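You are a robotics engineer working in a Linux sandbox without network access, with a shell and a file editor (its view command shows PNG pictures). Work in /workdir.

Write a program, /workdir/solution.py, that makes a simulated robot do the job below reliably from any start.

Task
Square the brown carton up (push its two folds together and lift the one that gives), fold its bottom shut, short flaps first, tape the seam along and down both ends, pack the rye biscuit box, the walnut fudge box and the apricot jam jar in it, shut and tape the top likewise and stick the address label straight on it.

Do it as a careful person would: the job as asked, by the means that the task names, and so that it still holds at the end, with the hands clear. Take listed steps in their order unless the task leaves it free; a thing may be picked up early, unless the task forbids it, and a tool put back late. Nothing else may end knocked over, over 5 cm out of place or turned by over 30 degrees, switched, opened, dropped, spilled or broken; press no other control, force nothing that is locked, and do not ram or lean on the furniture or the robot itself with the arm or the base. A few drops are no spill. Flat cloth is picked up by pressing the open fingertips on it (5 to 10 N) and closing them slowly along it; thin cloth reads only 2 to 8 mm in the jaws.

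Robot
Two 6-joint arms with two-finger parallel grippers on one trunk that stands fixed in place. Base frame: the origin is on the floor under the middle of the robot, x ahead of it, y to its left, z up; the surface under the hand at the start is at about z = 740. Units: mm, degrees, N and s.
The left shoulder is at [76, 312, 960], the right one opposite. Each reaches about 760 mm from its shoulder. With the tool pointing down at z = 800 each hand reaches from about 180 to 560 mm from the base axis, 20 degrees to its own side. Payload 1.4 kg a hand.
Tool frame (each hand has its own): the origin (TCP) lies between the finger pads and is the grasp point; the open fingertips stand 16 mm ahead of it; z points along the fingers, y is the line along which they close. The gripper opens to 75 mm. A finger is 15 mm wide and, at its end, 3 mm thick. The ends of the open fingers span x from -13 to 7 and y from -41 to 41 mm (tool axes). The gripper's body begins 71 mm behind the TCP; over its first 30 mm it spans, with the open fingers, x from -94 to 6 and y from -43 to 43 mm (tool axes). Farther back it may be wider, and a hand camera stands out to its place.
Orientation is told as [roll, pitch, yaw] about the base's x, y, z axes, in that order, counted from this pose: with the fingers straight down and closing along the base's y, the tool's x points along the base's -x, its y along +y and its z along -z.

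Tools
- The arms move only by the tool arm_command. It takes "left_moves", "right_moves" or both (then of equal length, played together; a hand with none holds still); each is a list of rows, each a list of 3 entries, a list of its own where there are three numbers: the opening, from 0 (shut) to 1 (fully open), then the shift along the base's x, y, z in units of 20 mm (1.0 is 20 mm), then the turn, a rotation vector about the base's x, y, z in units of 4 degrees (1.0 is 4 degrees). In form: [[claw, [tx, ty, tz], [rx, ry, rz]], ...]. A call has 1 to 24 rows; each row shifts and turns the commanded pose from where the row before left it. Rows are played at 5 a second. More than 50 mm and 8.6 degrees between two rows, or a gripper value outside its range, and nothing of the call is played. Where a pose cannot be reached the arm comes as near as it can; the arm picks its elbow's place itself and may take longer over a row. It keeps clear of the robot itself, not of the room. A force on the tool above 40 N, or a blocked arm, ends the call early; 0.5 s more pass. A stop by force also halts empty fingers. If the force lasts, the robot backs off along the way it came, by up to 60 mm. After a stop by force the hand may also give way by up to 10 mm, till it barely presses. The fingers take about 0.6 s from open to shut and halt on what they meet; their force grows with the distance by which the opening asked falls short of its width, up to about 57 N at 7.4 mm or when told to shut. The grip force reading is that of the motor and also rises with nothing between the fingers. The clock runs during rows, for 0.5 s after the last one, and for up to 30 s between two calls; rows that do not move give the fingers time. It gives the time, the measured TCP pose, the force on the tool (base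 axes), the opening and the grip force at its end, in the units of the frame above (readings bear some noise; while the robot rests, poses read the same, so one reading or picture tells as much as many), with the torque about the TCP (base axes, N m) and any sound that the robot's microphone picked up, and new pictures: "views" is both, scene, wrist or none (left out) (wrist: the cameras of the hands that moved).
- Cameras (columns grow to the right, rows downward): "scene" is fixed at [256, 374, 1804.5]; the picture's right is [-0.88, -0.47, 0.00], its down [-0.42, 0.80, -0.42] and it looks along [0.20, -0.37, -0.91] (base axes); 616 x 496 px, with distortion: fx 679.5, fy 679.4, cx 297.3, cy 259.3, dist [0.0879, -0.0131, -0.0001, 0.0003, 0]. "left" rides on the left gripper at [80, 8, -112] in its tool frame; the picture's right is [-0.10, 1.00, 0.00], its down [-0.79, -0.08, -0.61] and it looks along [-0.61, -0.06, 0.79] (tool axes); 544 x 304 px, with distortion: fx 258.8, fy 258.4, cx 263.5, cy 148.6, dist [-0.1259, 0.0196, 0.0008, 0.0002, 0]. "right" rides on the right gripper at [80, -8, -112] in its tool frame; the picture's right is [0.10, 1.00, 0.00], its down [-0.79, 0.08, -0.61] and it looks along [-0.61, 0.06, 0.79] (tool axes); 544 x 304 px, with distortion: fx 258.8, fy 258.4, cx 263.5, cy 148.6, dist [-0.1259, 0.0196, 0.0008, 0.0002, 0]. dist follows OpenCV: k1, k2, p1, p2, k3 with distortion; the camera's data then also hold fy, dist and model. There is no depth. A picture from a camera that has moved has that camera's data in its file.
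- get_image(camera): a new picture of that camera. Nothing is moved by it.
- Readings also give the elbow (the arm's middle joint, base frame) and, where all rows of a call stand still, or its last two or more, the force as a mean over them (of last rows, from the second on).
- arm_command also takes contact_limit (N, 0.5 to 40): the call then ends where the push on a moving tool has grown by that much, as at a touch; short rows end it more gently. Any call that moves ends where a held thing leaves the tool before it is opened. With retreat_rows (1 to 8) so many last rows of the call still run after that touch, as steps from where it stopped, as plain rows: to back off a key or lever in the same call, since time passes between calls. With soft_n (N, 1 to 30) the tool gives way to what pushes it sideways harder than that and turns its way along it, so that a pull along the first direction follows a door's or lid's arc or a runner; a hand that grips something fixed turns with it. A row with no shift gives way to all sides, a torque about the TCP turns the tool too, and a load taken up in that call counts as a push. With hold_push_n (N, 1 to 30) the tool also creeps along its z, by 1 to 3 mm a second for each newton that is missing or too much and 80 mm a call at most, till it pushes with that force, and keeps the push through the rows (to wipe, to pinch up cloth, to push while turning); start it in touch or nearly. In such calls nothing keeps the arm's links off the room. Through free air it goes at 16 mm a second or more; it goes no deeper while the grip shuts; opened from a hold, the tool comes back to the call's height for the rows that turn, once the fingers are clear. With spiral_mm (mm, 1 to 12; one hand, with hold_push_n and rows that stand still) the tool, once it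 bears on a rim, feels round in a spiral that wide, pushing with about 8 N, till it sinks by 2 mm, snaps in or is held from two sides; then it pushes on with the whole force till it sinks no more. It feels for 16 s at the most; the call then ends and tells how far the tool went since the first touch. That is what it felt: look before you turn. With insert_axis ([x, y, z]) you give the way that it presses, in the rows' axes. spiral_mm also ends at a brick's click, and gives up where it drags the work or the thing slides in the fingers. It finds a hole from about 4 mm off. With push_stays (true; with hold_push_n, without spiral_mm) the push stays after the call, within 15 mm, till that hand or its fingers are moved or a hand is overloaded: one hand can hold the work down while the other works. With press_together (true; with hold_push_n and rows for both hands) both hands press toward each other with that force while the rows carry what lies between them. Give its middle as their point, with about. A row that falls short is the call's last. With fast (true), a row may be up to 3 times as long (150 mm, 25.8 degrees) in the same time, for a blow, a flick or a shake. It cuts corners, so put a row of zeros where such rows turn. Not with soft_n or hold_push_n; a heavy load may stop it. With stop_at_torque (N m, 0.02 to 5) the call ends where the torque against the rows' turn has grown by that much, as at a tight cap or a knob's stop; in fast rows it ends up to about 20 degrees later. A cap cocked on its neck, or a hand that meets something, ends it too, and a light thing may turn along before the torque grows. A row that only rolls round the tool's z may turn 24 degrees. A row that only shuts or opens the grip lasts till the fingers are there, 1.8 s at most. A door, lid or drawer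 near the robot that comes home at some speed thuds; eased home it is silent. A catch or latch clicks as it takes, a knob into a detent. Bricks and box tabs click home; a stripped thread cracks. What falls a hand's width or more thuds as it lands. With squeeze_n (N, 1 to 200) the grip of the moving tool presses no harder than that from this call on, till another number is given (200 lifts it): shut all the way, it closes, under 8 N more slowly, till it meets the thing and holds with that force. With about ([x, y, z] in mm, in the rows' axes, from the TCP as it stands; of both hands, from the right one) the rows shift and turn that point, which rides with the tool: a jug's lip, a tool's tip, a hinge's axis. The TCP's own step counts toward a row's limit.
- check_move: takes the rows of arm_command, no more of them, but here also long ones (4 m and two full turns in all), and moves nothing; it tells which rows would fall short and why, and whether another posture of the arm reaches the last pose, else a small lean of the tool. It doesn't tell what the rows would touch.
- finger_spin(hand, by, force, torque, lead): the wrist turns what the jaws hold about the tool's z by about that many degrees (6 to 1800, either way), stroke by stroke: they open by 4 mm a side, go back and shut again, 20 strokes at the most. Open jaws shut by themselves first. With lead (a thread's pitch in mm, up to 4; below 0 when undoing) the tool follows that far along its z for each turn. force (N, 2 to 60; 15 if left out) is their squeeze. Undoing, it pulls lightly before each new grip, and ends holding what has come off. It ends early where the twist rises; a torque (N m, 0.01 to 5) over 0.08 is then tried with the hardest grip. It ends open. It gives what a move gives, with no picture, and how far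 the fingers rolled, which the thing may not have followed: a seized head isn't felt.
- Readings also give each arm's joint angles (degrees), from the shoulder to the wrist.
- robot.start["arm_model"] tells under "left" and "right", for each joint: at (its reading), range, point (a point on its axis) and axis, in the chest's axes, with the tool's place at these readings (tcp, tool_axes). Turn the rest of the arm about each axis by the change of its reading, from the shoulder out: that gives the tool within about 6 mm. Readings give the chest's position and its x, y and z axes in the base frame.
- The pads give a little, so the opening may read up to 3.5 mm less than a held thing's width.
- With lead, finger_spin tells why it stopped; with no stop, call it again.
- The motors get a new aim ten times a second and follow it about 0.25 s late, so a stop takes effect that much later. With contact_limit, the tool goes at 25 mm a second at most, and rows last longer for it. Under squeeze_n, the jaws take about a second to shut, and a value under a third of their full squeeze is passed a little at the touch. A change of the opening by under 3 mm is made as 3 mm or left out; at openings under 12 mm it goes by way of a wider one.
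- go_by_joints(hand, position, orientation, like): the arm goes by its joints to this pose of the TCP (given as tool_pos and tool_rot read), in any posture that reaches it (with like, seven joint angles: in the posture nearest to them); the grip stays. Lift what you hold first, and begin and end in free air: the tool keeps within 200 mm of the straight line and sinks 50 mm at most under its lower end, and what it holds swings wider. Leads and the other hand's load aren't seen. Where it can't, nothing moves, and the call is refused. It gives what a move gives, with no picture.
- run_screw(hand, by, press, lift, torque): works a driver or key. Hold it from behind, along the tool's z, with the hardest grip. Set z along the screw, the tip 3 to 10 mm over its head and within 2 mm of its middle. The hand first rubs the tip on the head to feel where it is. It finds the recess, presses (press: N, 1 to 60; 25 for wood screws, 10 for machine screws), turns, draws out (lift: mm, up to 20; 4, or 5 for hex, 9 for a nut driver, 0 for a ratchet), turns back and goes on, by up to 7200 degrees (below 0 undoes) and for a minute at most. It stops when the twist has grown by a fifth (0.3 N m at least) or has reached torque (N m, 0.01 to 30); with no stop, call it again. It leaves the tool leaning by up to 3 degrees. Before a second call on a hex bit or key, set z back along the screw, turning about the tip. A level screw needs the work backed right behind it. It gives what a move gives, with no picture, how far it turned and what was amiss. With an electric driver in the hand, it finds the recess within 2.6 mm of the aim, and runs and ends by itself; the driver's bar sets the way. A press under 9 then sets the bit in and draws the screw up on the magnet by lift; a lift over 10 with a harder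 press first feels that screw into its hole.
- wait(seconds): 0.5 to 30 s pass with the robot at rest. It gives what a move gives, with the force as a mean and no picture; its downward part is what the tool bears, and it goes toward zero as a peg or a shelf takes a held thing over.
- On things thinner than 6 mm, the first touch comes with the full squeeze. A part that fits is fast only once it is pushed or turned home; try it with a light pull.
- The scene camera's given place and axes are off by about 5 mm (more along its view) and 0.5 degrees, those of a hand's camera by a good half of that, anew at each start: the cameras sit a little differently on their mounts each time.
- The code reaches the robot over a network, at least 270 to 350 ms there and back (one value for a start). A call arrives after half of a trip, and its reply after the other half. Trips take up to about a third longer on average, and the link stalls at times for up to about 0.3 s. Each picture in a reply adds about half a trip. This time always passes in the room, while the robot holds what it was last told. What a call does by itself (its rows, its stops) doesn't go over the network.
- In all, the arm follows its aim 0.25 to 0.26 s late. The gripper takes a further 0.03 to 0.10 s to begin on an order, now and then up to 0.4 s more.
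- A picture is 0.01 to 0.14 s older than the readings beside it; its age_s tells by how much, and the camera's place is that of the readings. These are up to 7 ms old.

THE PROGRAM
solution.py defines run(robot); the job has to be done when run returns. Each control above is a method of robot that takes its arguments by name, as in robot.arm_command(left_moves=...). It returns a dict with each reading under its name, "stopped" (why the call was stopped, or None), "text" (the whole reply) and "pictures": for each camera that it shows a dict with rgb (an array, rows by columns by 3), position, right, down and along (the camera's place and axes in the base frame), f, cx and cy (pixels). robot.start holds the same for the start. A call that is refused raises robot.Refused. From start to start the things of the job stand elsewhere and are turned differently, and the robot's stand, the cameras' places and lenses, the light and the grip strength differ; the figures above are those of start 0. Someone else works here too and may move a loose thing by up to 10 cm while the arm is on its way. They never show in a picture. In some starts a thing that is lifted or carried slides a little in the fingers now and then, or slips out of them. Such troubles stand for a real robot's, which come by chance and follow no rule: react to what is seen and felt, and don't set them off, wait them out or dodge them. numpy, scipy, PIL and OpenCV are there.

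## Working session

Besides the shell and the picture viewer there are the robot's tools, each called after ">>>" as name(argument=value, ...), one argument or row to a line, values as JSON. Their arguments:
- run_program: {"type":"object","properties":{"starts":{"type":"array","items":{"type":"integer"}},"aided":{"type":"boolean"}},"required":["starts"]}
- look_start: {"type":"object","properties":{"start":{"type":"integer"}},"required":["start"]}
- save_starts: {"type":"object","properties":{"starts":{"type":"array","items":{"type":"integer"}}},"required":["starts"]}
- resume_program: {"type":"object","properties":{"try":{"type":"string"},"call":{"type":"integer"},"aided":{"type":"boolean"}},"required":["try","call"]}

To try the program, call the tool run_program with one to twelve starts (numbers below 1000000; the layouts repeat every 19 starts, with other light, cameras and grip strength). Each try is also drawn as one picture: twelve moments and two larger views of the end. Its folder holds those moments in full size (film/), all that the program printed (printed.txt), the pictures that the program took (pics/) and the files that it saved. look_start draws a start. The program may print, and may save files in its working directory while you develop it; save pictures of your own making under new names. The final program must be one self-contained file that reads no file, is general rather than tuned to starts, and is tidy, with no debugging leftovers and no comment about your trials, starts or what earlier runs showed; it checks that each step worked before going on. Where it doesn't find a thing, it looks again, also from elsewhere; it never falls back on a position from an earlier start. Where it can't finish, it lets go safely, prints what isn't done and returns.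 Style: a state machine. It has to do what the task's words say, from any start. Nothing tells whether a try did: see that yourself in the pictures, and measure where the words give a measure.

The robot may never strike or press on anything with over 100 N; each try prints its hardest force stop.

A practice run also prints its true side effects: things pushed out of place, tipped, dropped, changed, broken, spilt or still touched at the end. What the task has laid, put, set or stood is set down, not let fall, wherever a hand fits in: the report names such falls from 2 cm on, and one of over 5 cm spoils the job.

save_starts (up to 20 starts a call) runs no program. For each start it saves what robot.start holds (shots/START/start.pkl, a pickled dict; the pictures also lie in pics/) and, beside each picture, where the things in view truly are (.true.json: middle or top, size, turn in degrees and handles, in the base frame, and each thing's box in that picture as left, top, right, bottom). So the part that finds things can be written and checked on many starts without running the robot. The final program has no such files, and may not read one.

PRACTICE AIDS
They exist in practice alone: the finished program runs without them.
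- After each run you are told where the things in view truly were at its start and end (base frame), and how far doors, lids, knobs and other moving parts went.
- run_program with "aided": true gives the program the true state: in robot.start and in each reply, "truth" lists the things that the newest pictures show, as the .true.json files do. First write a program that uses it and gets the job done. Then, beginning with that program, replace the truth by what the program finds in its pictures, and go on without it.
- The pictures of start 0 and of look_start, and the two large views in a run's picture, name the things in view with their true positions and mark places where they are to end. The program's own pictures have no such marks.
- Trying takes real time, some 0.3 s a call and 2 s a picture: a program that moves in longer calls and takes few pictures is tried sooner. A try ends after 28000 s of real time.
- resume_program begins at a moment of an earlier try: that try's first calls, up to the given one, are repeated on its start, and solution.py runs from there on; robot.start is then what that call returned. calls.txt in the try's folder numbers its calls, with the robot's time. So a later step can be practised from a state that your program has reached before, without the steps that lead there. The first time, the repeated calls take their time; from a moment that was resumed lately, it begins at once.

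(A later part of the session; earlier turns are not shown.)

>>> run_program(
  starts=[38,39,40,41,42,43,44,46,47,50],
  aided=true,
)

```text
start 38: the program ran to its end; ended at 810 s after 351 calls; force stops 0; side effects: none; picture: runs/129_start38/film.png
truly, at the start (base frame, mm): brown carton middle [464.0, -25.0, 742.0], turned -94.0 degrees; rye biscuit box middle [474.0, 175.0, 760.0], turned -97.0 degrees; brown carton inside top [417.0, -22.0, 818.0], turned -94.0 degrees; walnut fudge box middle [352.0, 171.0, 758.0], turned -72.0 degrees; apricot jam jar middle [603.0, 168.0, 765.0], turned -63.0 degrees; address label middle [590.0, -358.0, 815.0], turned -83.0 degrees; brown carton back bottom flap middle [364.0, -169.0, 751.0], turned to 0.0 degrees (shut 90.0, open 0.0); brown carton front bottom flap middle [373.0, -20.0, 742.0], turned to 0.0 degrees (shut 90.0, open 0.0); brown carton back wall middle [455.0, -175.0, 751.0], turned to 178.0 degrees (shut 90.0, open 0.0); brown carton left bottom flap middle [379.0, 5.0, 748.0], turned to 0.0 degrees (shut 90.0, open 0.0); brown carton left wall middle [466.0, 0.0, 748.0], turned to 2.0 degrees (shut 90.0, open 0.0); brown carton back top flap middle [546.0, -181.0, 751.0], turned to 0.0 degrees (shut 90.0, open 0.0); brown carton front top flap middle [555.0, -31.0, 742.0], turned to 0.0 degrees (shut 90.0, open 0.0); brown carton left top flap middle [553.0, -6.0, 748.0], turned to 0.0 degrees (shut 90.0, open 0.0)
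truly, at the end (base frame, mm): brown carton middle [385.0, -79.0, 795.0], turned 148.0 degrees; rye biscuit box middle [416.0, 31.0, 767.0], turned 148.0 degrees; brown carton inside top [425.0, -14.0, 748.0], turned 148.0 degrees; walnut fudge box middle [352.0, 171.0, 758.0], turned -72.0 degrees; apricot jam jar middle [603.0, 168.0, 765.0], turned -63.0 degrees; address label middle [590.0, -358.0, 815.0], turned -83.0 degrees; brown carton back top flap middle [463.0, 61.0, 886.0], turned to -10.3 degrees (shut 90.0, open 0.0); brown carton back wall middle [460.0, 55.0, 795.0], turned to 92.6 degrees (shut 90.0, open 0.0); brown carton right top flap middle [335.0, 42.0, 882.0], turned to -1.2 degrees (shut 90.0, open 0.0); brown carton right wall middle [336.0, 41.0, 795.0], turned to 87.4 degrees (shut 90.0, open 0.0); brown carton back bottom flap middle [440.0, 22.0, 742.0], turned to 90.0 degrees (shut 90.0, open 0.0); brown carton right bottom flap middle [369.0, 23.0, 745.0], turned to 89.8 degrees (shut 90.0, open 0.0); red tape gun middle [455.0, -536.0, 769.0], turned 37.0 degrees; brown carton left top flap middle [510.0, -66.0, 882.0], turned to -1.5 degrees (shut 90.0, open 0.0); brown carton front bottom flap middle [405.0, -47.0, 742.0], turned to 90.1 degrees (shut 90.0, open 0.0); brown carton left bottom flap middle [476.0, -47.0, 745.0], turned to 89.8 degrees (shut 90.0, open 0.0)
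truly, parts that move: brown carton back bottom flap turns from 90 (shut) to 0 (open) degrees: 0 at the start, -31.6 to 90.6 on the way, 90 at the end; brown carton front bottom flap turns from 90 (shut) to 0 (open) degrees: 0 at the start, -9.6 to 90.4 on the way, 90.1 at the end; brown carton back wall turns from 90 (shut) to 0 (open) degrees: 178 at the start, 45 to 178 on the way, 92.6 at the end; brown carton left bottom flap turns from 90 (shut) to 0 (open) degrees: 0 at the start, 0 to 128.3 on the way, 89.8 at the end; brown carton left wall turns from 90 (shut) to 0 (open) degrees: 2 at the start, 2 to 135 on the way, 87.4 at the end; brown carton back top flap turns from 90 (shut) to 0 (open) degrees: 0 at the start, -10.4 to 3.9 on the way, -10.3 at the end; brown carton front top flap turns from 90 (shut) to 0 (open) degrees: 0 at the start, -11.3 to 4.7 on the way, -11.2 at the end; brown carton left top flap turns from 90 (shut) to 0 (open) degrees: 0 at the start, -2.1 to 4.7 on the way, -1.5 at the end
 survey fl(11,1) fe(13,1) gu(13,1) wa(10,0) ry(10,1) ap(8,1)
36 make_room; 36 square; 66 overbend; 78 stand_up;    [84] ['stopped in row 8 (right hand): the held thing left the tool; the commanded pose is now the']
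stand_up: stopped in row 8 (right hand): the held thing left the tool; the commanded pose is now the measured one
  TROUBLE 84 
85 recover; 88 find_carton; 94 stand_up; 104 place_carton;  [110] look bottom NO true(405,-84,146,-4,0,0,3,0) err(49,59,4,3,0,0,1,0) s32/207 r34/205 l3/251
place_carton: the carton is not to be seen
  TROUBLE 110  ## box(13,-75,-4,-4,0,0,3,0)
111 recover; 117 place_carton; 129 place_carton; 134 turn_gun; 148 spread; 153 fold_short; 177 fold_long;  [180] look bottom ok true(424,-51,141,2,99,100,-8,-10) err(20,13,9,-7,-6,-1,1,0) s43/148 l57/166
202 fetch_gun; 214 tape;   taped True
256 put_gun_down; 264 check_seam; 270 turn_over; 285 place_carton; 297 place_carton; 302 spread; 307 pack; pack: the rye biscuit box is not in the carton
  TROUBLE 324  ## box(12,-7,-3,3,-1,-2,-10,-11)
325 recover; 328 pack;  [331] look rye bis NO true(416,31,148) err(58,152,-75) l0/64 s0/20
 [334] look rye bis NO true(416,31,148) err(58,152,-75) l0/58 s0/23
 [337] look rye bis NO true(416,31,148) err(58,152,-75) l0/78 s0/25
pack: the rye biscuit box is not to be seen
  TROUBLE 337  ## box(12,-7,-3,3,-1,-2,-10,-)
338 recover; 341 pack;  [344] look rye bis NO true(416,31,148) err(58,152,-75) l0/64 s0/20
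 [347] look rye bis NO true(416,31,148) err(58,152,-75) l0/58 s0/23
 [350] look rye bis NO true(416,31,148) err(58,152,-75) l0/78 s0/25
pack: the rye biscuit box is not to be seen
  TROUBLE 350  ## box(12,-7,-3,3,-1,-2,-10,-)
todo ['pack the rye biscuit box', 'pack the walnut fudge box', 'pack the apricot jam jar', 'fold and tape the top', 'put the tape gun back', 'stick the label on'] 513s cpu 36

start 39: the program ran to its end; ended at 369 s after 145 calls; force stops 2, the hardest at 48 N; side effects: none; picture: runs/129_start39/film.png
truly, at the start (base frame, mm): rye biscuit box middle [361.0, 370.0, 760.0], turned 61.0 degrees; brown carton inside top [299.0, 126.0, 818.0], turned -119.0 degrees; walnut fudge box middle [221.0, 379.0, 758.0], turned -113.0 degrees; apricot jam jar middle [464.0, 309.0, 765.0], turned -80.0 degrees; address label middle [389.0, -215.0, 815.0], turned -92.0 degrees; brown carton back wall middle [267.0, -28.0, 751.0], turned to 178.0 degrees (shut 90.0, open 0.0); brown carton back bottom flap middle [188.0, 16.0, 751.0], turned to 0.0 degrees (shut 90.0, open 0.0); brown carton back top flap middle [347.0, -72.0, 751.0], turned to 0.0 degrees (shut 90.0, open 0.0); brown carton left wall middle [353.0, 125.0, 748.0], turned to 2.0 degrees (shut 90.0, open 0.0); brown carton front bottom flap middle [261.0, 147.0, 742.0], turned to 0.0 degrees (shut 90.0, open 0.0); brown carton left bottom flap middle [276.0, 167.0, 748.0], turned to 0.0 degrees (shut 90.0, open 0.0); brown carton front top flap middle [420.0, 59.0, 742.0], turned to 0.0 degrees (shut 90.0, open 0.0); brown carton left top flap middle [429.0, 82.0, 748.0], turned to 0.0 degrees (shut 90.0, open 0.0); label feeder middle [419.0, -216.0, 777.0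], turned -92.0 degrees; parcel leaflet middle [653.0, 90.0, 873.0], turned -90.0 degrees
truly, at the end (base frame, mm): rye biscuit box middle [369.0, 418.0, 760.0], turned 51.0 degrees; brown carton inside top [270.0, 170.0, 818.0], turned -89.0 degrees; walnut fudge box middle [221.0, 379.0, 758.0], turned -113.0 degrees; apricot jam jar middle [463.0, 315.0, 765.0], turned -83.0 degrees; address label middle [389.0, -215.0, 815.0], turned -92.0 degrees; brown carton left wall middle [317.0, 201.0, 771.0], turned to 19.8 degrees (shut 90.0, open 0.0); brown carton left bottom flap middle [229.0, 200.0, 771.0], turned to 0.0 degrees (shut 90.0, open 0.0); brown carton left top flap middle [404.0, 202.0, 770.0], turned to 1.0 degrees (shut 90.0, open 0.0); brown carton front bottom flap middle [226.0, 170.0, 742.0], turned to 0.7 degrees (shut 90.0, open 0.0); brown carton front top flap middle [408.0, 172.0, 742.0], turned to 0.1 degrees (shut 90.0, open 0.0); brown carton back wall middle [319.0, 30.0, 796.0], turned to 160.2 degrees (shut 90.0, open 0.0); brown carton back bottom flap middle [227.0, 29.0, 796.0], turned to 0.0 degrees (shut 90.0, open 0.0); brown carton right wall middle [319.0, 0.0, 767.0], turned to 19.8 degrees (shut 90.0, open 0.0); brown carton back top flap middle [410.0, 31.0, 796.0], turned to -0.2 degrees (shut 90.0, open 0.0); brown carton right bottom flap middle [232.0, -1.0, 767.0], turned to 0.0 degrees (shut 90.0, open 0.0); brown carton right top flap middle [407.0, 1.0, 768.0], turned to 1.2 degrees (shut 90.0, open 0.0)
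truly, parts that move: brown carton back wall turns from 90 (shut) to 0 (open) degrees: 178 at the start, 114.6 to 178 on the way, 160.2 at the end; brown carton back bottom flap turns from 90 (shut) to 0 (open) degrees: 0 at the start, 0 to 0 on the way, 0 at the end; brown carton back top flap turns from 90 (shut) to 0 (open) degrees: 0 at the start, -0.2 to 0 on the way, -0.2 at the end; brown carton left wall turns from 90 (shut) to 0 (open) degrees: 2 at the start, 2 to 65.4 on the way, 19.8 at the end; brown carton front bottom flap turns from 90 (shut) to 0 (open) degrees: 0 at the start, 0 to 0.7 on the way, 0.7 at the end; brown carton left bottom flap turns from 90 (shut) to 0 (open) degrees: 0 at the start, 0 to 0 on the way, 0 at the end; brown carton front top flap turns from 90 (shut) to 0 (open) degrees: 0 at the start, 0 to 0.2 on the way, 0.1 at the end; brown carton left top flap turns from 90 (shut) to 0 (open) degrees: 0 at the start, 0 to 2.5 on the way, 1 at the end
 survey fl(5,0) fe(3,-1) gu(1,1) ry(5,-1) ap(4,-1) wa(6,0)
38 make_room; 38 push_aside; 45 make_room; 54 make_room; 63 make_room; 63 square;  [94] look flat ca NO true(320,180,-90) err(33,10,-1) s69/211 l9/100 r12/150 s69/197 s67/197 l20/103
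square: the flat carton is not to be seen
  TROUBLE 94 
95 recover; 101 find_carton;  [108] look flat ca NO true(320,180,-90) err(10,4,0) s79/212 l12/84 r10/127 s78/212 s78/212 l6/84
108 overbend;    [111] ['stopped in row 4 (left hand): the force on the tool passed its limit at 48 N (the readings']
overbend: stopped in row 4 (left hand): the force on the tool passed its limit at 48 N (the readings are from after the stop); the commanded pose is now the measured one
  TROUBLE 111 
112 recover;    [114] ['left hand out of reach, approached as far as the arm can: row 3 (row 3: the arm would meet']
   [115] ['left hand out of reach, approached as far as the arm can: row 1 (row 1: the arm would meet']
118 find_carton;  [125] look flat ca NO true(319,177,-90) err(9,3,1) s84/212 l7/82 r11/132 s85/212 s81/212 l0/79
125 overbend;    [130] ['stopped in row 3 (left hand): the force on the tool passed its limit at 40 N (the readings']
overbend: stopped in row 3 (left hand): the force on the tool passed its limit at 40 N (the readings are from after the stop); the commanded pose is now the measured one
  TROUBLE 130 
131 recover;    [133] ['left hand out of reach, approached as far as the arm can: row 2 (row 2: the arm would meet']
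   [134] ['left hand out of reach, approached as far as the arm can: row 1 (row 1: the arm would meet']
137 find_carton; find_carton: the left arm finds no free way
  TROUBLE 137 
138 recover;    [140] ['left hand out of reach, approached as far as the arm can: row 1 (row 1: the arm would meet']
   [141] ['left hand out of reach, approached as far as the arm can: row 1 (row 1: the arm would meet']
144 find_carton; find_carton: the left arm finds no free way
  TROUBLE 144 
todo ['square the carton up', 'fold and tape the bottom', 'pack the rye biscuit box', 'pack the walnut fudge box', 'pack the apricot jam jar', 'fold and tape the top', 'put the tape gun back', 'stick the label on'] 261s cpu 58

start 40: the program ran to its end; ended at 568 s after 227 calls; force stops 0; side effects: parcel left bottom is still touched; parcel back bottom is still touched; parcel front bottom is still touched; picture: runs/129_start40/film.png
truly, at the start (base frame, mm): brown carton middle [382.0, 147.0, 742.0], turned -86.0 degrees; rye biscuit box middle [450.0, 390.0, 760.0], turned -90.0 degrees; brown carton inside top [335.0, 144.0, 818.0], turned -86.0 degrees; walnut fudge box middle [356.0, 426.0, 758.0], turned 100.0 degrees; apricot jam jar middle [545.0, 380.0, 765.0], turned -90.0 degrees; address label middle [535.0, -170.0, 815.0], turned -90.0 degrees; brown carton back bottom flap middle [301.0, -8.0, 751.0], turned to 0.0 degrees (shut 90.0, open 0.0); brown carton back wall middle [392.0, -2.0, 751.0], turned to 178.0 degrees (shut 90.0, open 0.0); brown carton front bottom flap middle [291.0, 141.0, 742.0], turned to 0.0 degrees (shut 90.0, open 0.0); brown carton left bottom flap middle [293.0, 167.0, 748.0], turned to 0.0 degrees (shut 90.0, open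 0.0); brown carton left wall middle [380.0, 172.0, 748.0], turned to 2.0 degrees (shut 90.0, open 0.0); brown carton back top flap middle [483.0, 4.0, 751.0], turned to 0.0 degrees (shut 90.0, open 0.0); brown carton front top flap middle [473.0, 153.0, 742.0], turned to 0.0 degrees (shut 90.0, open 0.0); brown carton left top flap middle [468.0, 178.0, 748.0], turned to 0.0 degrees (shut 90.0, open 0.0); label feeder middle [565.0, -170.0, 777.0], turned -90.0 degrees; red tape gun middle [436.0, -305.0, 769.0], turned 0.0 degrees
truly, at the end (base frame, mm): brown carton middle [317.0, -10.0, 868.0], turned -25.0 degrees; rye biscuit box middle [450.0, 390.0, 760.0], turned -90.0 degrees; brown carton inside top [346.0, 55.0, 923.0], turned -25.0 degrees; walnut fudge box middle [356.0, 426.0, 758.0], turned 100.0 degrees; apricot jam jar middle [545.0, 380.0, 765.0], turned -90.0 degrees; address label middle [535.0, -170.0, 815.0], turned -90.0 degrees; brown carton back bottom flap middle [431.0, 121.0, 962.0], turned to -54.8 degrees (shut 90.0, open 0.0); brown carton right bottom flap middle [445.0, 5.0, 959.0], turned to 26.5 degrees (shut 90.0, open 0.0); brown carton right wall middle [461.0, 2.0, 876.0], turned to 70.8 degrees (shut 90.0, open 0.0); brown carton front bottom flap middle [309.0, -25.0, 957.0], turned to -10.3 degrees (shut 90.0, open 0.0); brown carton left bottom flap middle [276.0, 77.0, 963.0], turned to 5.2 degrees (shut 90.0, open 0.0); brown carton back wall middle [422.0, 101.0, 884.0], turned to 109.2 degrees (shut 90.0, open 0.0); brown carton right top flap middle [465.0, 11.0, 789.0], turned to 0.2 degrees (shut 90.0, open 0.0); brown carton left wall middle [277.0, 89.0, 876.0], turned to 70.8 degrees (shut 90.0, open 0.0);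 brown carton front top flap middle [322.0, 1.0, 777.0], turned to 3.4 degrees (shut 90.0, open 0.0); brown carton left top flap middle [281.0, 98.0, 789.0], turned to -1.1 degrees (shut 90.0, open 0.0)
truly, parts that move: brown carton back bottom flap turns from 90 (shut) to 0 (open) degrees: 0 at the start, -54.8 to 13.5 on the way, -54.8 at the end; brown carton back wall turns from 90 (shut) to 0 (open) degrees: 178 at the start, 45 to 178 on the way, 109.2 at the end; brown carton front bottom flap turns from 90 (shut) to 0 (open) degrees: 0 at the start, -15.8 to 0.9 on the way, -10.3 at the end; brown carton left bottom flap turns from 90 (shut) to 0 (open) degrees: 0 at the start, -3.9 to 15.8 on the way, 5.2 at the end; brown carton left wall turns from 90 (shut) to 0 (open) degrees: 2 at the start, 2 to 135 on the way, 70.8 at the end; brown carton back top flap turns from 90 (shut) to 0 (open) degrees: 0 at the start, -8.3 to 7.1 on the way, 1.2 at the end; brown carton front top flap turns from 90 (shut) to 0 (open) degrees: 0 at the start, -7.4 to 15 on the way, 3.4 at the end; brown carton left top flap turns from 90 (shut) to 0 (open) degrees: 0 at the start, -1.9 to 4.3 on the way, -1.1 at the end
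 survey fl(-4,3) fe(-4,3) gu(-5,4) ry(-5,1) wa(-4,1) ap(-7,2)
36 make_room; 36 square; 65 overbend; 77 stand_up;    [83] ['stopped in row 6 (right hand): the held thing left the tool; the commanded pose is now the']
stand_up: stopped in row 6 (right hand): the held thing left the tool; the commanded pose is now the measured one
  TROUBLE 83 
84 recover; 87 find_carton; 93 stand_up;    [99] ['stopped in row 6 (right hand): the held thing left the tool; the commanded pose is now the']
stand_up: stopped in row 6 (right hand): the held thing left the tool; the commanded pose is now the measured one
  TROUBLE 99 
100 recover; 106 find_carton; 113 stand_up;    [119] ['stopped in row 13 (right hand): the held thing left the tool; the commanded pose is now th']
stand_up: stopped in row 13 (right hand): the held thing left the tool; the commanded pose is now the measured one
  TROUBLE 119 
120 recover; 126 find_carton; 133 stand_up;    [139] ['stopped in row 8 (right hand): the held thing left the tool; the commanded pose is now the']
stand_up: stopped in row 8 (right hand): the held thing left the tool; the commanded pose is now the measured one
  TROUBLE 139 
140 recover; 146 find_carton; 153 stand_up;    [161] ['right hand out of reach, approached as far as the arm can: row 21 (row 21: the arm would m']
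163 place_carton; 176 place_carton; 181 turn_gun; 195 spread; 199 fold_short; 223 fold_long;  [226] look bottom NO true(370,44,155,-19,5,26,-55,-10) err(64,-54,-8,11,90,68,46,2) s7/155 l6/152
fold_long: the carton is not to be seen
  TROUBLE 226  ## box(83,11,8,-19,5,26,-55,-10)
todo ['fold and tape the bottom', 'pack the rye biscuit box', 'pack the walnut fudge box', 'pack the apricot jam jar', 'fold and tape the top', 'put the tape gun back', 'stick the label on'] 342s cpu 48

start 41: the program crashed; ended at 191 s after 75 calls; force stops 0; side effects: none; picture: runs/129_start41/film.png
truly, at the start (base frame, mm): brown carton middle [370.0, 34.0, 742.0], turned -108.0 degrees; rye biscuit box middle [405.0, 308.0, 760.0], turned -98.0 degrees; brown carton inside top [325.0, 48.0, 818.0], turned -108.0 degrees; walnut fudge box middle [268.0, 320.0, 758.0], turned -115.0 degrees; apricot jam jar middle [532.0, 243.0, 765.0], turned -63.0 degrees; address label middle [465.0, -250.0, 815.0], turned -79.0 degrees; red tape gun middle [378.0, -414.0, 769.0], turned 8.0 degrees; brown carton left bottom flap middle [294.0, 84.0, 748.0], turned to 0.0 degrees (shut 90.0, open 0.0); brown carton left wall middle [378.0, 57.0, 748.0], turned to 2.0 degrees (shut 90.0, open 0.0); brown carton front bottom flap middle [283.0, 61.0, 742.0], turned to 0.0 degrees (shut 90.0, open 0.0); label feeder middle [495.0, -244.0, 777.0], turned -79.0 degrees; brown carton left top flap middle [461.0, 31.0, 748.0], turned to 0.0 degrees (shut 90.0, open 0.0); brown carton right top flap middle [401.0, -160.0, 744.0], turned to -0.0 degrees (shut 90.0, open 0.0); brown carton right wall middle [317.0, -134.0, 744.0], turned to 2.0 degrees (shut 90.0, open 0.0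); brown carton front top flap middle [457.0, 6.0, 742.0], turned to 0.0 degrees (shut 90.0, open 0.0); brown carton back top flap middle [412.0, -137.0, 751.0], turned to 0.0 degrees (shut 90.0, open 0.0)
truly, at the end (base frame, mm): brown carton middle [356.0, 4.0, 742.0], turned -107.0 degrees; rye biscuit box middle [405.0, 308.0, 760.0], turned -98.0 degrees; brown carton inside top [312.0, 19.0, 818.0], turned -107.0 degrees; walnut fudge box middle [268.0, 320.0, 758.0], turned -115.0 degrees; apricot jam jar middle [532.0, 243.0, 765.0], turned -63.0 degrees; address label middle [465.0, -250.0, 815.0], turned -79.0 degrees; red tape gun middle [378.0, -414.0, 769.0], turned 8.0 degrees; label feeder middle [495.0, -244.0, 777.0], turned -79.0 degrees; brown carton right top flap middle [387.0, -189.0, 747.0], turned to -0.1 degrees (shut 90.0, open 0.0); brown carton back top flap middle [399.0, -166.0, 756.0], turned to 0.4 degrees (shut 90.0, open 0.0); brown carton back wall middle [312.0, -138.0, 756.0], turned to 176.0 degrees (shut 90.0, open 0.0)
truly, parts that move: brown carton left bottom flap turns from 90 (shut) to 0 (open) degrees: 0 at the start, 0 to 0 on the way, 0 at the end; brown carton left wall turns from 90 (shut) to 0 (open) degrees: 2 at the start, 2 to 27.5 on the way, 4 at the end; brown carton front bottom flap turns from 90 (shut) to 0 (open) degrees: 0 at the start, 0 to 0.1 on the way, 0.1 at the end; brown carton left top flap turns from 90 (shut) to 0 (open) degrees: 0 at the start, 0 to 0 on the way, -0 at the end; brown carton right top flap turns from 90 (shut) to 0 (open) degrees: -0 at the start, -1.9 to -0 on the way, -0.1 at the end; brown carton right wall turns from 90 (shut) to 0 (open) degrees: 2 at the start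, 2 to 27.5 on the way, 4 at the end; brown carton front top flap turns from 90 (shut) to 0 (open) degrees: 0 at the start, 0 to 0.5 on the way, 0.5 at the end; brown carton back top flap turns from 90 (shut) to 0 (open) degrees: 0 at the start, 0 to 3.9 on the way, 0.4 at the end
 survey fl(5,-6) fe(-1,-8) ry(12,-7) wa(12,-4) ap(8,-9) gu(-5,-3)
38 make_room; 38 square; square: the carton stayed flat
  TROUBLE 66 
67 recover; 73 find_carton; todo ['square the carton up', 'fold and tape the bottom', 'pack the rye biscuit box', 'pack the walnut fudge box', 'pack the apricot jam jar', 'fold and tape the top', 'put the tape gun back', 'stick the label on'] 109s cpu 14
Traceback (most recent call last):
  File "solution.py", line 3, in run
    def run(robot): Dev(robot,spy=('tape',)).run(most=70,troubles=4)
                    ~~~~~~~~~~~~~~~~~~~~~~~~~~~~^^^^^^^^^^^^^^^^^^^^
  File "/workdir/dev/harness.py", line 133, in run
    st=j.state; j.step(); s.keep()
                ~~~~~~^^
  File "/workdir/runs/129_start41/prog.py", line 1330, in step
    self.state = getattr(self, self.state)()
                 ~~~~~~~~~~~~~~~~~~~~~~~~~^^
  File "/workdir/runs/129_start41/prog.py", line 2276, in find_carton
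    guesses += [('bottom', (*self.place, 0, 0, 0, 0, 0), (14, 14, 5, 4, 3, 3, 8, 3))] * (self.failed == 'stand_up')
                           ^^^^^^^^^^^^^^^^^^^^^^^^^^^^
TypeError: Value after * must be an iterable, not NoneType

start 42: the program ran to its end; ended at 502 s after 200 calls; force stops 0; side effects: parcel back bottom is still touched; picture: runs/129_start42/film.png
truly, at the start (base frame, mm): brown carton middle [410.0, 197.0, 742.0], turned -85.0 degrees; rye biscuit box middle [388.0, 397.0, 760.0], turned 87.0 degrees; brown carton inside top [363.0, 193.0, 818.0], turned -85.0 degrees; walnut fudge box middle [269.0, 373.0, 758.0], turned 120.0 degrees; apricot jam jar middle [472.0, 416.0, 765.0], turned -69.0 degrees; address label middle [440.0, -148.0, 815.0], turned -90.0 degrees; brown carton back bottom flap middle [332.0, 40.0, 751.0], turned to 0.0 degrees (shut 90.0, open 0.0); brown carton back wall middle [423.0, 48.0, 751.0], turned to 178.0 degrees (shut 90.0, open 0.0); brown carton front bottom flap middle [319.0, 189.0, 742.0], turned to 0.0 degrees (shut 90.0, open 0.0); brown carton left bottom flap middle [321.0, 215.0, 748.0], turned to 0.0 degrees (shut 90.0, open 0.0); label feeder middle [471.0, -148.0, 777.0], turned -90.0 degrees; brown carton back top flap middle [514.0, 56.0, 751.0], turned to 0.0 degrees (shut 90.0, open 0.0); brown carton left wall middle [408.0, 222.0, 748.0], turned to 2.0 degrees (shut 90.0, open 0.0); brown carton front top flap middle [501.0, 205.0, 742.0], turned to 0.0 degrees (shut 90.0, open 0.0); brown carton left top flap middle [495.0, 230.0, 748.0], turned to 0.0 degrees (shut 90.0, open 0.0); red tape gun middle [397.0, -347.0, 769.0], turned 11.0 degrees
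truly, at the end (base frame, mm): brown carton middle [385.0, 59.0, 743.0], turned -94.0 degrees; rye biscuit box middle [388.0, 397.0, 760.0], turned 87.0 degrees; walnut fudge box middle [269.0, 373.0, 758.0], turned 120.0 degrees; apricot jam jar middle [472.0, 416.0, 765.0], turned -69.0 degrees; address label middle [440.0, -148.0, 815.0], turned -90.0 degrees; brown carton back bottom flap middle [297.0, 64.0, 899.0], turned to -1.6 degrees (shut 90.0, open 0.0); brown carton back wall middle [388.0, 57.0, 896.0], turned to 90.7 degrees (shut 90.0, open 0.0); brown carton right bottom flap middle [292.0, -37.0, 821.0], turned to 0.1 degrees (shut 90.0, open 0.0); brown carton left bottom flap middle [307.0, 166.0, 821.0], turned to 0.0 degrees (shut 90.0, open 0.0); brown carton front bottom flap middle [294.0, 66.0, 745.0], turned to 0.7 degrees (shut 90.0, open 0.0); brown carton right wall middle [379.0, -44.0, 820.0], turned to 89.3 degrees (shut 90.0, open 0.0); brown carton left wall middle [394.0, 160.0, 820.0], turned to 89.3 degrees (shut 90.0, open 0.0); brown carton back top flap middle [479.0, 50.0, 895.0], turned to 0.0 degrees (shut 90.0, open 0.0); brown carton left top flap middle [481.0, 152.0, 818.0], turned to 1.2 degrees (shut 90.0, open 0.0); brown carton right top flap middle [466.0, -50.0, 818.0], turned to 0.0 degrees (shut 90.0, open 0.0); label feeder middle [471.0, -148.0, 777.0], turned -90.0 degrees
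truly, parts that move: brown carton back bottom flap turns from 90 (shut) to 0 (open) degrees: 0 at the start, -11 to 0 on the way, -1.6 at the end; brown carton back wall turns from 90 (shut) to 0 (open) degrees: 178 at the start, 45 to 178 on the way, 90.7 at the end; brown carton front bottom flap turns from 90 (shut) to 0 (open) degrees: 0 at the start, 0 to 0.7 on the way, 0.7 at the end; brown carton left bottom flap turns from 90 (shut) to 0 (open) degrees: 0 at the start, 0 to 0 on the way, 0 at the end; brown carton back top flap turns from 90 (shut) to 0 (open) degrees: 0 at the start, 0 to 0 on the way, 0 at the end; brown carton left wall turns from 90 (shut) to 0 (open) degrees: 2 at the start, 2 to 135 on the way, 89.3 at the end; brown carton front top flap turns from 90 (shut) to 0 (open) degrees: 0 at the start, 0 to 2.8 on the way, 1.1 at the end; brown carton left top flap turns from 90 (shut) to 0 (open) degrees: 0 at the start, 0 to 5 on the way, 1.2 at the end
 survey fl(14,-3) fe(5,-5) gu(0,-1) ry(18,-3) wa(18,-1) ap(18,-6)
38 make_room; 48 make_room; 57 make_room; 66 make_room; 75 make_room; 75 square; 106 overbend; 117 stand_up;    [123] ['stopped in row 7 (right hand): the held thing left the tool; the commanded pose is now the']
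stand_up: stopped in row 7 (right hand): the held thing left the tool; the commanded pose is now the measured one
  TROUBLE 123 
124 recover; 127 find_carton; 133 stand_up;    [139] ['stopped in row 8 (right hand): the held thing left the tool; the commanded pose is now the']
stand_up: stopped in row 8 (right hand): the held thing left the tool; the commanded pose is now the measured one
  TROUBLE 139 
140 recover; 146 find_carton; 153 stand_up;    [159] ['stopped in row 6 (right hand): the held thing left the tool; the commanded pose is now the']
stand_up: stopped in row 6 (right hand): the held thing left the tool; the commanded pose is now the measured one
  TROUBLE 159 
160 recover; 166 find_carton; 173 stand_up;    [179] ['stopped in row 6 (right hand): the held thing left the tool; the commanded pose is now the']
stand_up: stopped in row 6 (right hand): the held thing left the tool; the commanded pose is now the measured one
  TROUBLE 179 
180 recover; 186 find_carton; 193 stand_up;    [199] ['stopped in row 6 (right hand): the held thing left the tool; the commanded pose is now the']
stand_up: stopped in row 6 (right hand): the held thing left the tool; the commanded pose is now the measured one
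  TROUBLE 199 
todo ['square the carton up', 'fold and tape the bottom', 'pack the rye biscuit box', 'pack the walnut fudge box', 'pack the apricot jam jar', 'fold and tape the top', 'put the tape gun back', 'stick the label on'] 305s cpu 56

start 43: the program ran to its end; ended at 449 s after 171 calls; force stops 0; side effects: parcel back bottom is still touched; picture: runs/129_start43/film.png
truly, at the start (base frame, mm): rye biscuit box middle [416.0, 293.0, 760.0], turned -73.0 degrees; brown carton inside top [306.0, 97.0, 818.0], turned -110.0 degrees; walnut fudge box middle [315.0, 315.0, 758.0], turned -76.0 degrees; apricot jam jar middle [513.0, 317.0, 765.0], turned -59.0 degrees; address label middle [439.0, -262.0, 815.0], turned -82.0 degrees; brown carton back bottom flap middle [212.0, -28.0, 751.0], turned to 0.0 degrees (shut 90.0, open 0.0); brown carton back wall middle [298.0, -60.0, 751.0], turned to 178.0 degrees (shut 90.0, open 0.0); brown carton front bottom flap middle [265.0, 113.0, 742.0], turned to 0.0 degrees (shut 90.0, open 0.0); brown carton left bottom flap middle [277.0, 135.0, 748.0], turned to 0.0 degrees (shut 90.0, open 0.0); brown carton left wall middle [359.0, 104.0, 748.0], turned to 2.0 degrees (shut 90.0, open 0.0); brown carton back top flap middle [384.0, -91.0, 751.0], turned to 0.0 degrees (shut 90.0, open 0.0); brown carton front top flap middle [436.0, 49.0, 742.0], turned to 0.0 degrees (shut 90.0, open 0.0); brown carton left top flap middle [441.0, 74.0, 748.0], turned to 0.0 degrees (shut 90.0, open 0.0); label feeder middle [469.0, -258.0, 777.0], turned -82.0 degrees; parcel leaflet middle [660.0, 48.0, 873.0], turned -91.0 degrees
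truly, at the end (base frame, mm): brown carton middle [369.0, -40.0, 742.0], turned -94.0 degrees; rye biscuit box middle [416.0, 293.0, 760.0], turned -73.0 degrees; walnut fudge box middle [315.0, 315.0, 758.0], turned -76.0 degrees; apricot jam jar middle [513.0, 317.0, 765.0], turned -59.0 degrees; address label middle [439.0, -262.0, 815.0], turned -82.0 degrees; brown carton back bottom flap middle [281.0, -45.0, 910.0], turned to -20.6 degrees (shut 90.0, open 0.0); brown carton back wall middle [370.0, -51.0, 896.0], turned to 94.1 degrees (shut 90.0, open 0.0); brown carton right bottom flap middle [275.0, -141.0, 819.0], turned to -0.0 degrees (shut 90.0, open 0.0); brown carton left bottom flap middle [289.0, 62.0, 820.0], turned to 0.0 degrees (shut 90.0, open 0.0); brown carton right wall middle [363.0, -147.0, 819.0], turned to 85.9 degrees (shut 90.0, open 0.0); brown carton front bottom flap middle [278.0, -34.0, 744.0], turned to 1.3 degrees (shut 90.0, open 0.0); brown carton left wall middle [376.0, 56.0, 819.0], turned to 85.9 degrees (shut 90.0, open 0.0); brown carton back top flap middle [461.0, -57.0, 895.0], turned to 0.0 degrees (shut 90.0, open 0.0); brown carton left top flap middle [464.0, 50.0, 818.0], turned to 0.0 degrees (shut 90.0, open 0.0); brown carton right top flap middle [450.0, -153.0, 818.0], turned to -0.0 degrees (shut 90.0, open 0.0); brown carton front top flap middle [460.0, -46.0, 742.0], turned to 1.2 degrees (shut 90.0, open 0.0)
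truly, parts that move: brown carton back bottom flap turns from 90 (shut) to 0 (open) degrees: 0 at the start, -38.3 to 0 on the way, -20.6 at the end; brown carton back wall turns from 90 (shut) to 0 (open) degrees: 178 at the start, 45 to 178 on the way, 94.1 at the end; brown carton front bottom flap turns from 90 (shut) to 0 (open) degrees: 0 at the start, 0 to 1.3 on the way, 1.3 at the end; brown carton left bottom flap turns from 90 (shut) to 0 (open) degrees: 0 at the start, 0 to 0 on the way, 0 at the end; brown carton left wall turns from 90 (shut) to 0 (open) degrees: 2 at the start, 2 to 135 on the way, 85.9 at the end; brown carton back top flap turns from 90 (shut) to 0 (open) degrees: 0 at the start, 0 to 0 on the way, 0 at the end; brown carton front top flap turns from 90 (shut) to 0 (open) degrees: 0 at the start, 0 to 3 on the way, 1.2 at the end; brown carton left top flap turns from 90 (shut) to 0 (open) degrees: 0 at the start, 0 to 0 on the way, 0 at the end
 survey fl(-5,8) fe(3,13) gu(8,12) ry(-12,9) wa(-12,6) ap(-13,12)
38 make_room; 47 make_room; 47 square; 76 overbend; 88 stand_up;    [94] ['stopped in row 16 (right hand): the held thing left the tool; the commanded pose is now th']
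stand_up: stopped in row 16 (right hand): the held thing left the tool; the commanded pose is now the measured one
  TROUBLE 94 
95 recover; 98 find_carton; 104 stand_up;    [110] ['stopped in row 6 (right hand): the held thing left the tool; the commanded pose is now the']
stand_up: stopped in row 6 (right hand): the held thing left the tool; the commanded pose is now the measured one
  TROUBLE 110 
111 recover; 117 find_carton; 124 stand_up;    [130] ['stopped in row 13 (right hand): the held thing left the tool; the commanded pose is now th']
stand_up: stopped in row 13 (right hand): the held thing left the tool; the commanded pose is now the measured one
  TROUBLE 130 
131 recover; 137 find_carton;  [144] look lying c ok true(365,-41,-94,88,-17) err(0,31,2,-8,0) s99/241 l69/174 r44/90
144 stand_up;    [150] ['stopped in row 10 (right hand): the held thing left the tool; the commanded pose is now th']
stand_up: stopped in row 10 (right hand): the held thing left the tool; the commanded pose is now the measured one
  TROUBLE 150 
151 recover; 157 find_carton; 164 stand_up;    [170] ['stopped in row 9 (right hand): the held thing left the tool; the commanded pose is now the']
stand_up: stopped in row 9 (right hand): the held thing left the tool; the commanded pose is now the measured one
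  TROUBLE 170 
todo ['square the carton up', 'fold and tape the bottom', 'pack the rye biscuit box', 'pack the walnut fudge box', 'pack the apricot jam jar', 'fold and tape the top', 'put the tape gun back', 'stick the label on'] 286s cpu 42

start 44: the program ran to its end; ended at 617 s after 267 calls; force stops 0; side effects: parcel back bottom is still touched; picture: runs/129_start44/film.png
truly, at the start (base frame, mm): brown carton middle [398.0, 174.0, 742.0], turned -99.0 degrees; rye biscuit box middle [452.0, 360.0, 760.0], turned 74.0 degrees; brown carton inside top [352.0, 181.0, 818.0], turned -99.0 degrees; walnut fudge box middle [319.0, 391.0, 758.0], turned 123.0 degrees; apricot jam jar middle [542.0, 354.0, 765.0], turned -88.0 degrees; address label middle [516.0, -134.0, 815.0], turned -96.0 degrees; brown carton back bottom flap middle [284.0, 40.0, 751.0], turned to 0.0 degrees (shut 90.0, open 0.0); brown carton right bottom flap middle [284.0, 15.0, 744.0], turned to -0.0 degrees (shut 90.0, open 0.0); brown carton back wall middle [374.0, 26.0, 751.0], turned to 178.0 degrees (shut 90.0, open 0.0); brown carton right wall middle [370.0, 1.0, 744.0], turned to 2.0 degrees (shut 90.0, open 0.0); brown carton left bottom flap middle [316.0, 212.0, 748.0], turned to 0.0 degrees (shut 90.0, open 0.0); brown carton front bottom flap middle [308.0, 188.0, 742.0], turned to 0.0 degrees (shut 90.0, open 0.0); brown carton left wall middle [402.0, 198.0, 748.0], turned to 2.0 degrees (shut 90.0, open 0.0); brown carton back top flap middle [464.0, 11.0, 751.0], turned to 0.0 degrees (shut 90.0, open 0.0); brown carton right top flap middle [456.0, -13.0, 744.0], turned to -0.0 degrees (shut 90.0, open 0.0); brown carton left top flap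 middle [489.0, 184.0, 748.0], turned to 0.0 degrees (shut 90.0, open 0.0)
truly, at the end (base frame, mm): brown carton middle [457.0, -12.0, 811.0], turned -38.0 degrees; rye biscuit box middle [452.0, 375.0, 760.0], turned 78.0 degrees; brown carton inside top [453.0, -10.0, 901.0], turned -38.0 degrees; walnut fudge box middle [319.0, 391.0, 758.0], turned 123.0 degrees; apricot jam jar middle [542.0, 354.0, 765.0], turned -88.0 degrees; address label middle [537.0, -135.0, 815.0], turned -110.0 degrees; brown carton back bottom flap middle [448.0, 2.0, 994.0], turned to -8.5 degrees (shut 90.0, open 0.0); brown carton back wall middle [496.0, 59.0, 941.0], turned to 87.4 degrees (shut 90.0, open 0.0); brown carton left bottom flap middle [348.0, 30.0, 917.0], turned to -1.3 degrees (shut 90.0, open 0.0); brown carton left wall middle [397.0, 87.0, 871.0], turned to 92.6 degrees (shut 90.0, open 0.0); brown carton right bottom flap middle [508.0, -97.0, 927.0], turned to 0.2 degrees (shut 90.0, open 0.0); brown carton front bottom flap middle [407.0, -72.0, 859.0], turned to 0.6 degrees (shut 90.0, open 0.0); brown carton left top flap middle [445.0, 143.0, 826.0], turned to 0.6 degrees (shut 90.0, open 0.0); brown carton back top flap middle [547.0, 119.0, 894.0], turned to -1.1 degrees (shut 90.0, open 0.0); brown carton right wall middle [556.0, -40.0, 881.0], turned to 92.6 degrees (shut 90.0, open 0.0); brown carton right top flap middle [604.0, 17.0, 836.0], turned to -0.3 degrees (shut 90.0, open 0.0)
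truly, parts that move: brown carton back bottom flap turns from 90 (shut) to 0 (open) degrees: 0 at the start, -39.8 to 5.1 on the way, -8.5 at the end; brown carton right bottom flap turns from 90 (shut) to 0 (open) degrees: -0 at the start, -0 to 0.2 on the way, 0.2 at the end; brown carton back wall turns from 90 (shut) to 0 (open) degrees: 178 at the start, 45 to 178 on the way, 87.4 at the end; brown carton right wall turns from 90 (shut) to 0 (open) degrees: 2 at the start, 2 to 135 on the way, 92.6 at the end; brown carton left bottom flap turns from 90 (shut) to 0 (open) degrees: 0 at the start, -1.3 to 0 on the way, -1.3 at the end; brown carton front bottom flap turns from 90 (shut) to 0 (open) degrees: 0 at the start, 0 to 0.8 on the way, 0.6 at the end; brown carton left wall turns from 90 (shut) to 0 (open) degrees: 2 at the start, 2 to 135 on the way, 92.6 at the end; brown carton back top flap turns from 90 (shut) to 0 (open) degrees: 0 at the start, -1.1 to 0.3 on the way, -1.1 at the end
 survey fl(3,2) fe(-2,0) ry(4,2) wa(5,2) ap(3,-1) gu(-6,3)
38 make_room; 48 make_room; 48 square; 73 square; 93 square; 112 square; 112 make_room; 121 make_room; 121 square; 141 square; 164 overbend; 176 stand_up;    [182] ['stopped in row 7 (right hand): the held thing left the tool; the commanded pose is now the']
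stand_up: stopped in row 7 (right hand): the held thing left the tool; the commanded pose is now the measured one
  TROUBLE 182 
183 recover; 186 find_carton; 193 stand_up;    [199] ['stopped in row 7 (right hand): the held thing left the tool; the commanded pose is now the']
stand_up: stopped in row 7 (right hand): the held thing left the tool; the commanded pose is now the measured one
  TROUBLE 199 
200 recover; 206 find_carton;  [214] look lying c NO true(340,0,-93,91,-1) err(0,0,0,-63,1) s61/197 l15/136 r1/110 s60/199 s58/202 l15/135
214 stand_up;    [220] ['stopped in row 7 (right hand): the held thing left the tool; the commanded pose is now the']
stand_up: stopped in row 7 (right hand): the held thing left the tool; the commanded pose is now the measured one
  TROUBLE 220 
221 recover; 227 find_carton; 235 stand_up;    [241] ['stopped in row 7 (right hand): the held thing left the tool; the commanded pose is now the']
stand_up: stopped in row 7 (right hand): the held thing left the tool; the commanded pose is now the measured one
  TROUBLE 241 
242 recover; 248 find_carton;  [256] look lying c NO true(342,0,-94,90,0) err(0,2,0,-63,-5) s58/196 l17/129 r0/105
256 stand_up;    [264] ['right hand out of reach, approached as far as the arm can: row 20 (row 20: the arm would m']
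266 place_carton; place_carton: the right arm finds no free way
  TROUBLE 266  ## box(-56,35,-8,3,-1,0,-8,1)
todo ['square the carton up', 'fold and tape the bottom', 'pack the rye biscuit box', 'pack the walnut fudge box', 'pack the apricot jam jar', 'fold and tape the top', 'put the tape gun back', 'stick the label on'] 389s cpu 66

start 46: the program ran to its end; ended at 507 s after 202 calls; force stops 2, the hardest at 41 N; side effects: parcel back is still touched; picture: runs/129_start46/film.png
truly, at the start (base frame, mm): brown carton middle [323.0, 127.0, 742.0], turned -85.0 degrees; rye biscuit box middle [366.0, 346.0, 760.0], turned 100.0 degrees; brown carton inside top [276.0, 123.0, 818.0], turned -85.0 degrees; walnut fudge box middle [228.0, 386.0, 758.0], turned -2.0 degrees; apricot jam jar middle [466.0, 367.0, 765.0], turned -105.0 degrees; address label middle [429.0, -219.0, 815.0], turned -90.0 degrees; brown carton back bottom flap middle [244.0, -30.0, 751.0], turned to 0.0 degrees (shut 90.0, open 0.0); brown carton back wall middle [335.0, -23.0, 751.0], turned to 178.0 degrees (shut 90.0, open 0.0); brown carton front bottom flap middle [232.0, 119.0, 742.0], turned to 0.0 degrees (shut 90.0, open 0.0); brown carton left bottom flap middle [234.0, 145.0, 748.0], turned to 0.0 degrees (shut 90.0, open 0.0); brown carton right bottom flap middle [250.0, -55.0, 744.0], turned to -0.0 degrees (shut 90.0, open 0.0); brown carton left wall middle [321.0, 152.0, 748.0], turned to 2.0 degrees (shut 90.0, open 0.0); brown carton right wall middle [337.0, -48.0, 744.0], turned to 2.0 degrees (shut 90.0, open 0.0); brown carton back top flap middle [426.0, -15.0, 751.0], turned to 0.0 degrees (shut 90.0, open 0.0); brown carton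 front top flap middle [414.0, 134.0, 742.0], turned to 0.0 degrees (shut 90.0, open 0.0); brown carton left top flap middle [408.0, 159.0, 748.0], turned to 0.0 degrees (shut 90.0, open 0.0)
truly, at the end (base frame, mm): rye biscuit box middle [374.0, 352.0, 760.0], turned 104.0 degrees; brown carton inside top [310.0, 182.0, 822.0], turned -93.0 degrees; walnut fudge box middle [228.0, 386.0, 758.0], turned -2.0 degrees; apricot jam jar middle [466.0, 367.0, 765.0], turned -105.0 degrees; address label middle [429.0, -219.0, 815.0], turned -90.0 degrees; brown carton right wall middle [348.0, 7.0, 742.0], turned to 2.0 degrees (shut 90.0, open 0.0); brown carton right bottom flap middle [260.0, 12.0, 742.0], turned to 0.2 degrees (shut 90.0, open 0.0); brown carton back wall middle [349.0, 32.0, 749.0], turned to 178.0 degrees (shut 90.0, open 0.0); brown carton left wall middle [358.0, 207.0, 753.0], turned to 2.0 degrees (shut 90.0, open 0.0); brown carton back bottom flap middle [258.0, 37.0, 749.0], turned to 0.0 degrees (shut 90.0, open 0.0); brown carton left bottom flap middle [271.0, 211.0, 753.0], turned to 0.0 degrees (shut 90.0, open 0.0); brown carton front bottom flap middle [266.0, 187.0, 745.0], turned to 0.1 degrees (shut 90.0, open 0.0); brown carton right top flap middle [435.0, 2.0, 742.0], turned to 0.0 degrees (shut 90.0, open 0.0); brown carton back top flap middle [440.0, 27.0, 749.0], turned to 0.0 degrees (shut 90.0, open 0.0); brown carton left top flap middle [446.0, 202.0, 753.0], turned to 0.0 degrees (shut 90.0, open 0.0); brown carton front top flap middle [448.0, 177.0, 745.0], turned to 0.1 degrees (shut 90.0, open 0.0)
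truly, parts that move: brown carton back bottom flap turns from 90 (shut) to 0 (open) degrees: 0 at the start, 0 to 0 on the way, 0 at the end; brown carton back wall turns from 90 (shut) to 0 (open) degrees: 178 at the start, 178 to 178 on the way, 178 at the end; brown carton front bottom flap turns from 90 (shut) to 0 (open) degrees: 0 at the start, 0 to 0.1 on the way, 0.1 at the end; brown carton left bottom flap turns from 90 (shut) to 0 (open) degrees: 0 at the start, 0 to 0 on the way, 0 at the end; brown carton right bottom flap turns from 90 (shut) to 0 (open) degrees: -0 at the start, -0 to 0.2 on the way, 0.2 at the end; brown carton left wall turns from 90 (shut) to 0 (open) degrees: 2 at the start, 2 to 2 on the way, 2 at the end; brown carton right wall turns from 90 (shut) to 0 (open) degrees: 2 at the start, 2 to 2 on the way, 2 at the end; brown carton back top flap turns from 90 (shut) to 0 (open) degrees: 0 at the start, 0 to 0 on the way, 0 at the end
 survey fl(-2,1) fe(0,1) ry(-1,0) wa(-1,0) ap(-2,-1) gu(0,3)
38 make_room; 48 make_room; 57 make_room; 66 make_room; 75 make_room; 84 make_room; 93 make_room; 93 square; 119 square; square: there is no room beside the folds
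  TROUBLE 119 
120 recover; 126 find_carton;  [133] look lying c NO true(357,184,-93,-,-) err(-15,-140,0,-,-) s88/268 l15/74 r23/162 s88/269 s97/268 l13/76
133 overbend;    [137] ['stopped in row 6 (right hand): the force on the tool passed its limit at 41 N (the reading']
overbend: stopped in row 6 (right hand): the force on the tool passed its limit at 41 N (the readings are from after the stop); the commanded pose is now the measured one
  TROUBLE 137 
138 recover; 144 find_carton;  [151] look lying c NO true(357,184,-93,-,-) err(-16,-142,0,-,-) s96/263 l15/74 r28/163 s103/263 s95/261 l15/73
151 overbend; overbend: the fold slipped from the fingers
  TROUBLE 160 
161 recover; 167 find_carton;  [174] look lying c NO true(357,184,-93,-,-) err(-16,-142,0,-,-) s89/261 l15/76 r24/164 s89/258 s89/261 l12/74
174 overbend; overbend: the fold slipped from the fingers
  TROUBLE 183 
184 recover; 190 find_carton;  [197] look lying c NO true(357,184,-93,-,-) err(-16,-142,0,-,-) s106/268 l15/70 r23/165 s97/266 s96/268 l12/72
197 overbend;    [201] ['stopped in row 6 (right hand): the force on the tool passed its limit at 41 N (the reading']
overbend: stopped in row 6 (right hand): the force on the tool passed its limit at 41 N (the readings are from after the stop); the commanded pose is now the measured one
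  TROUBLE 201 
todo ['square the carton up', 'fold and tape the bottom', 'pack the rye biscuit box', 'pack the walnut fudge box', 'pack the apricot jam jar', 'fold and tape the top', 'put the tape gun back', 'stick the label on'] 340s cpu 74

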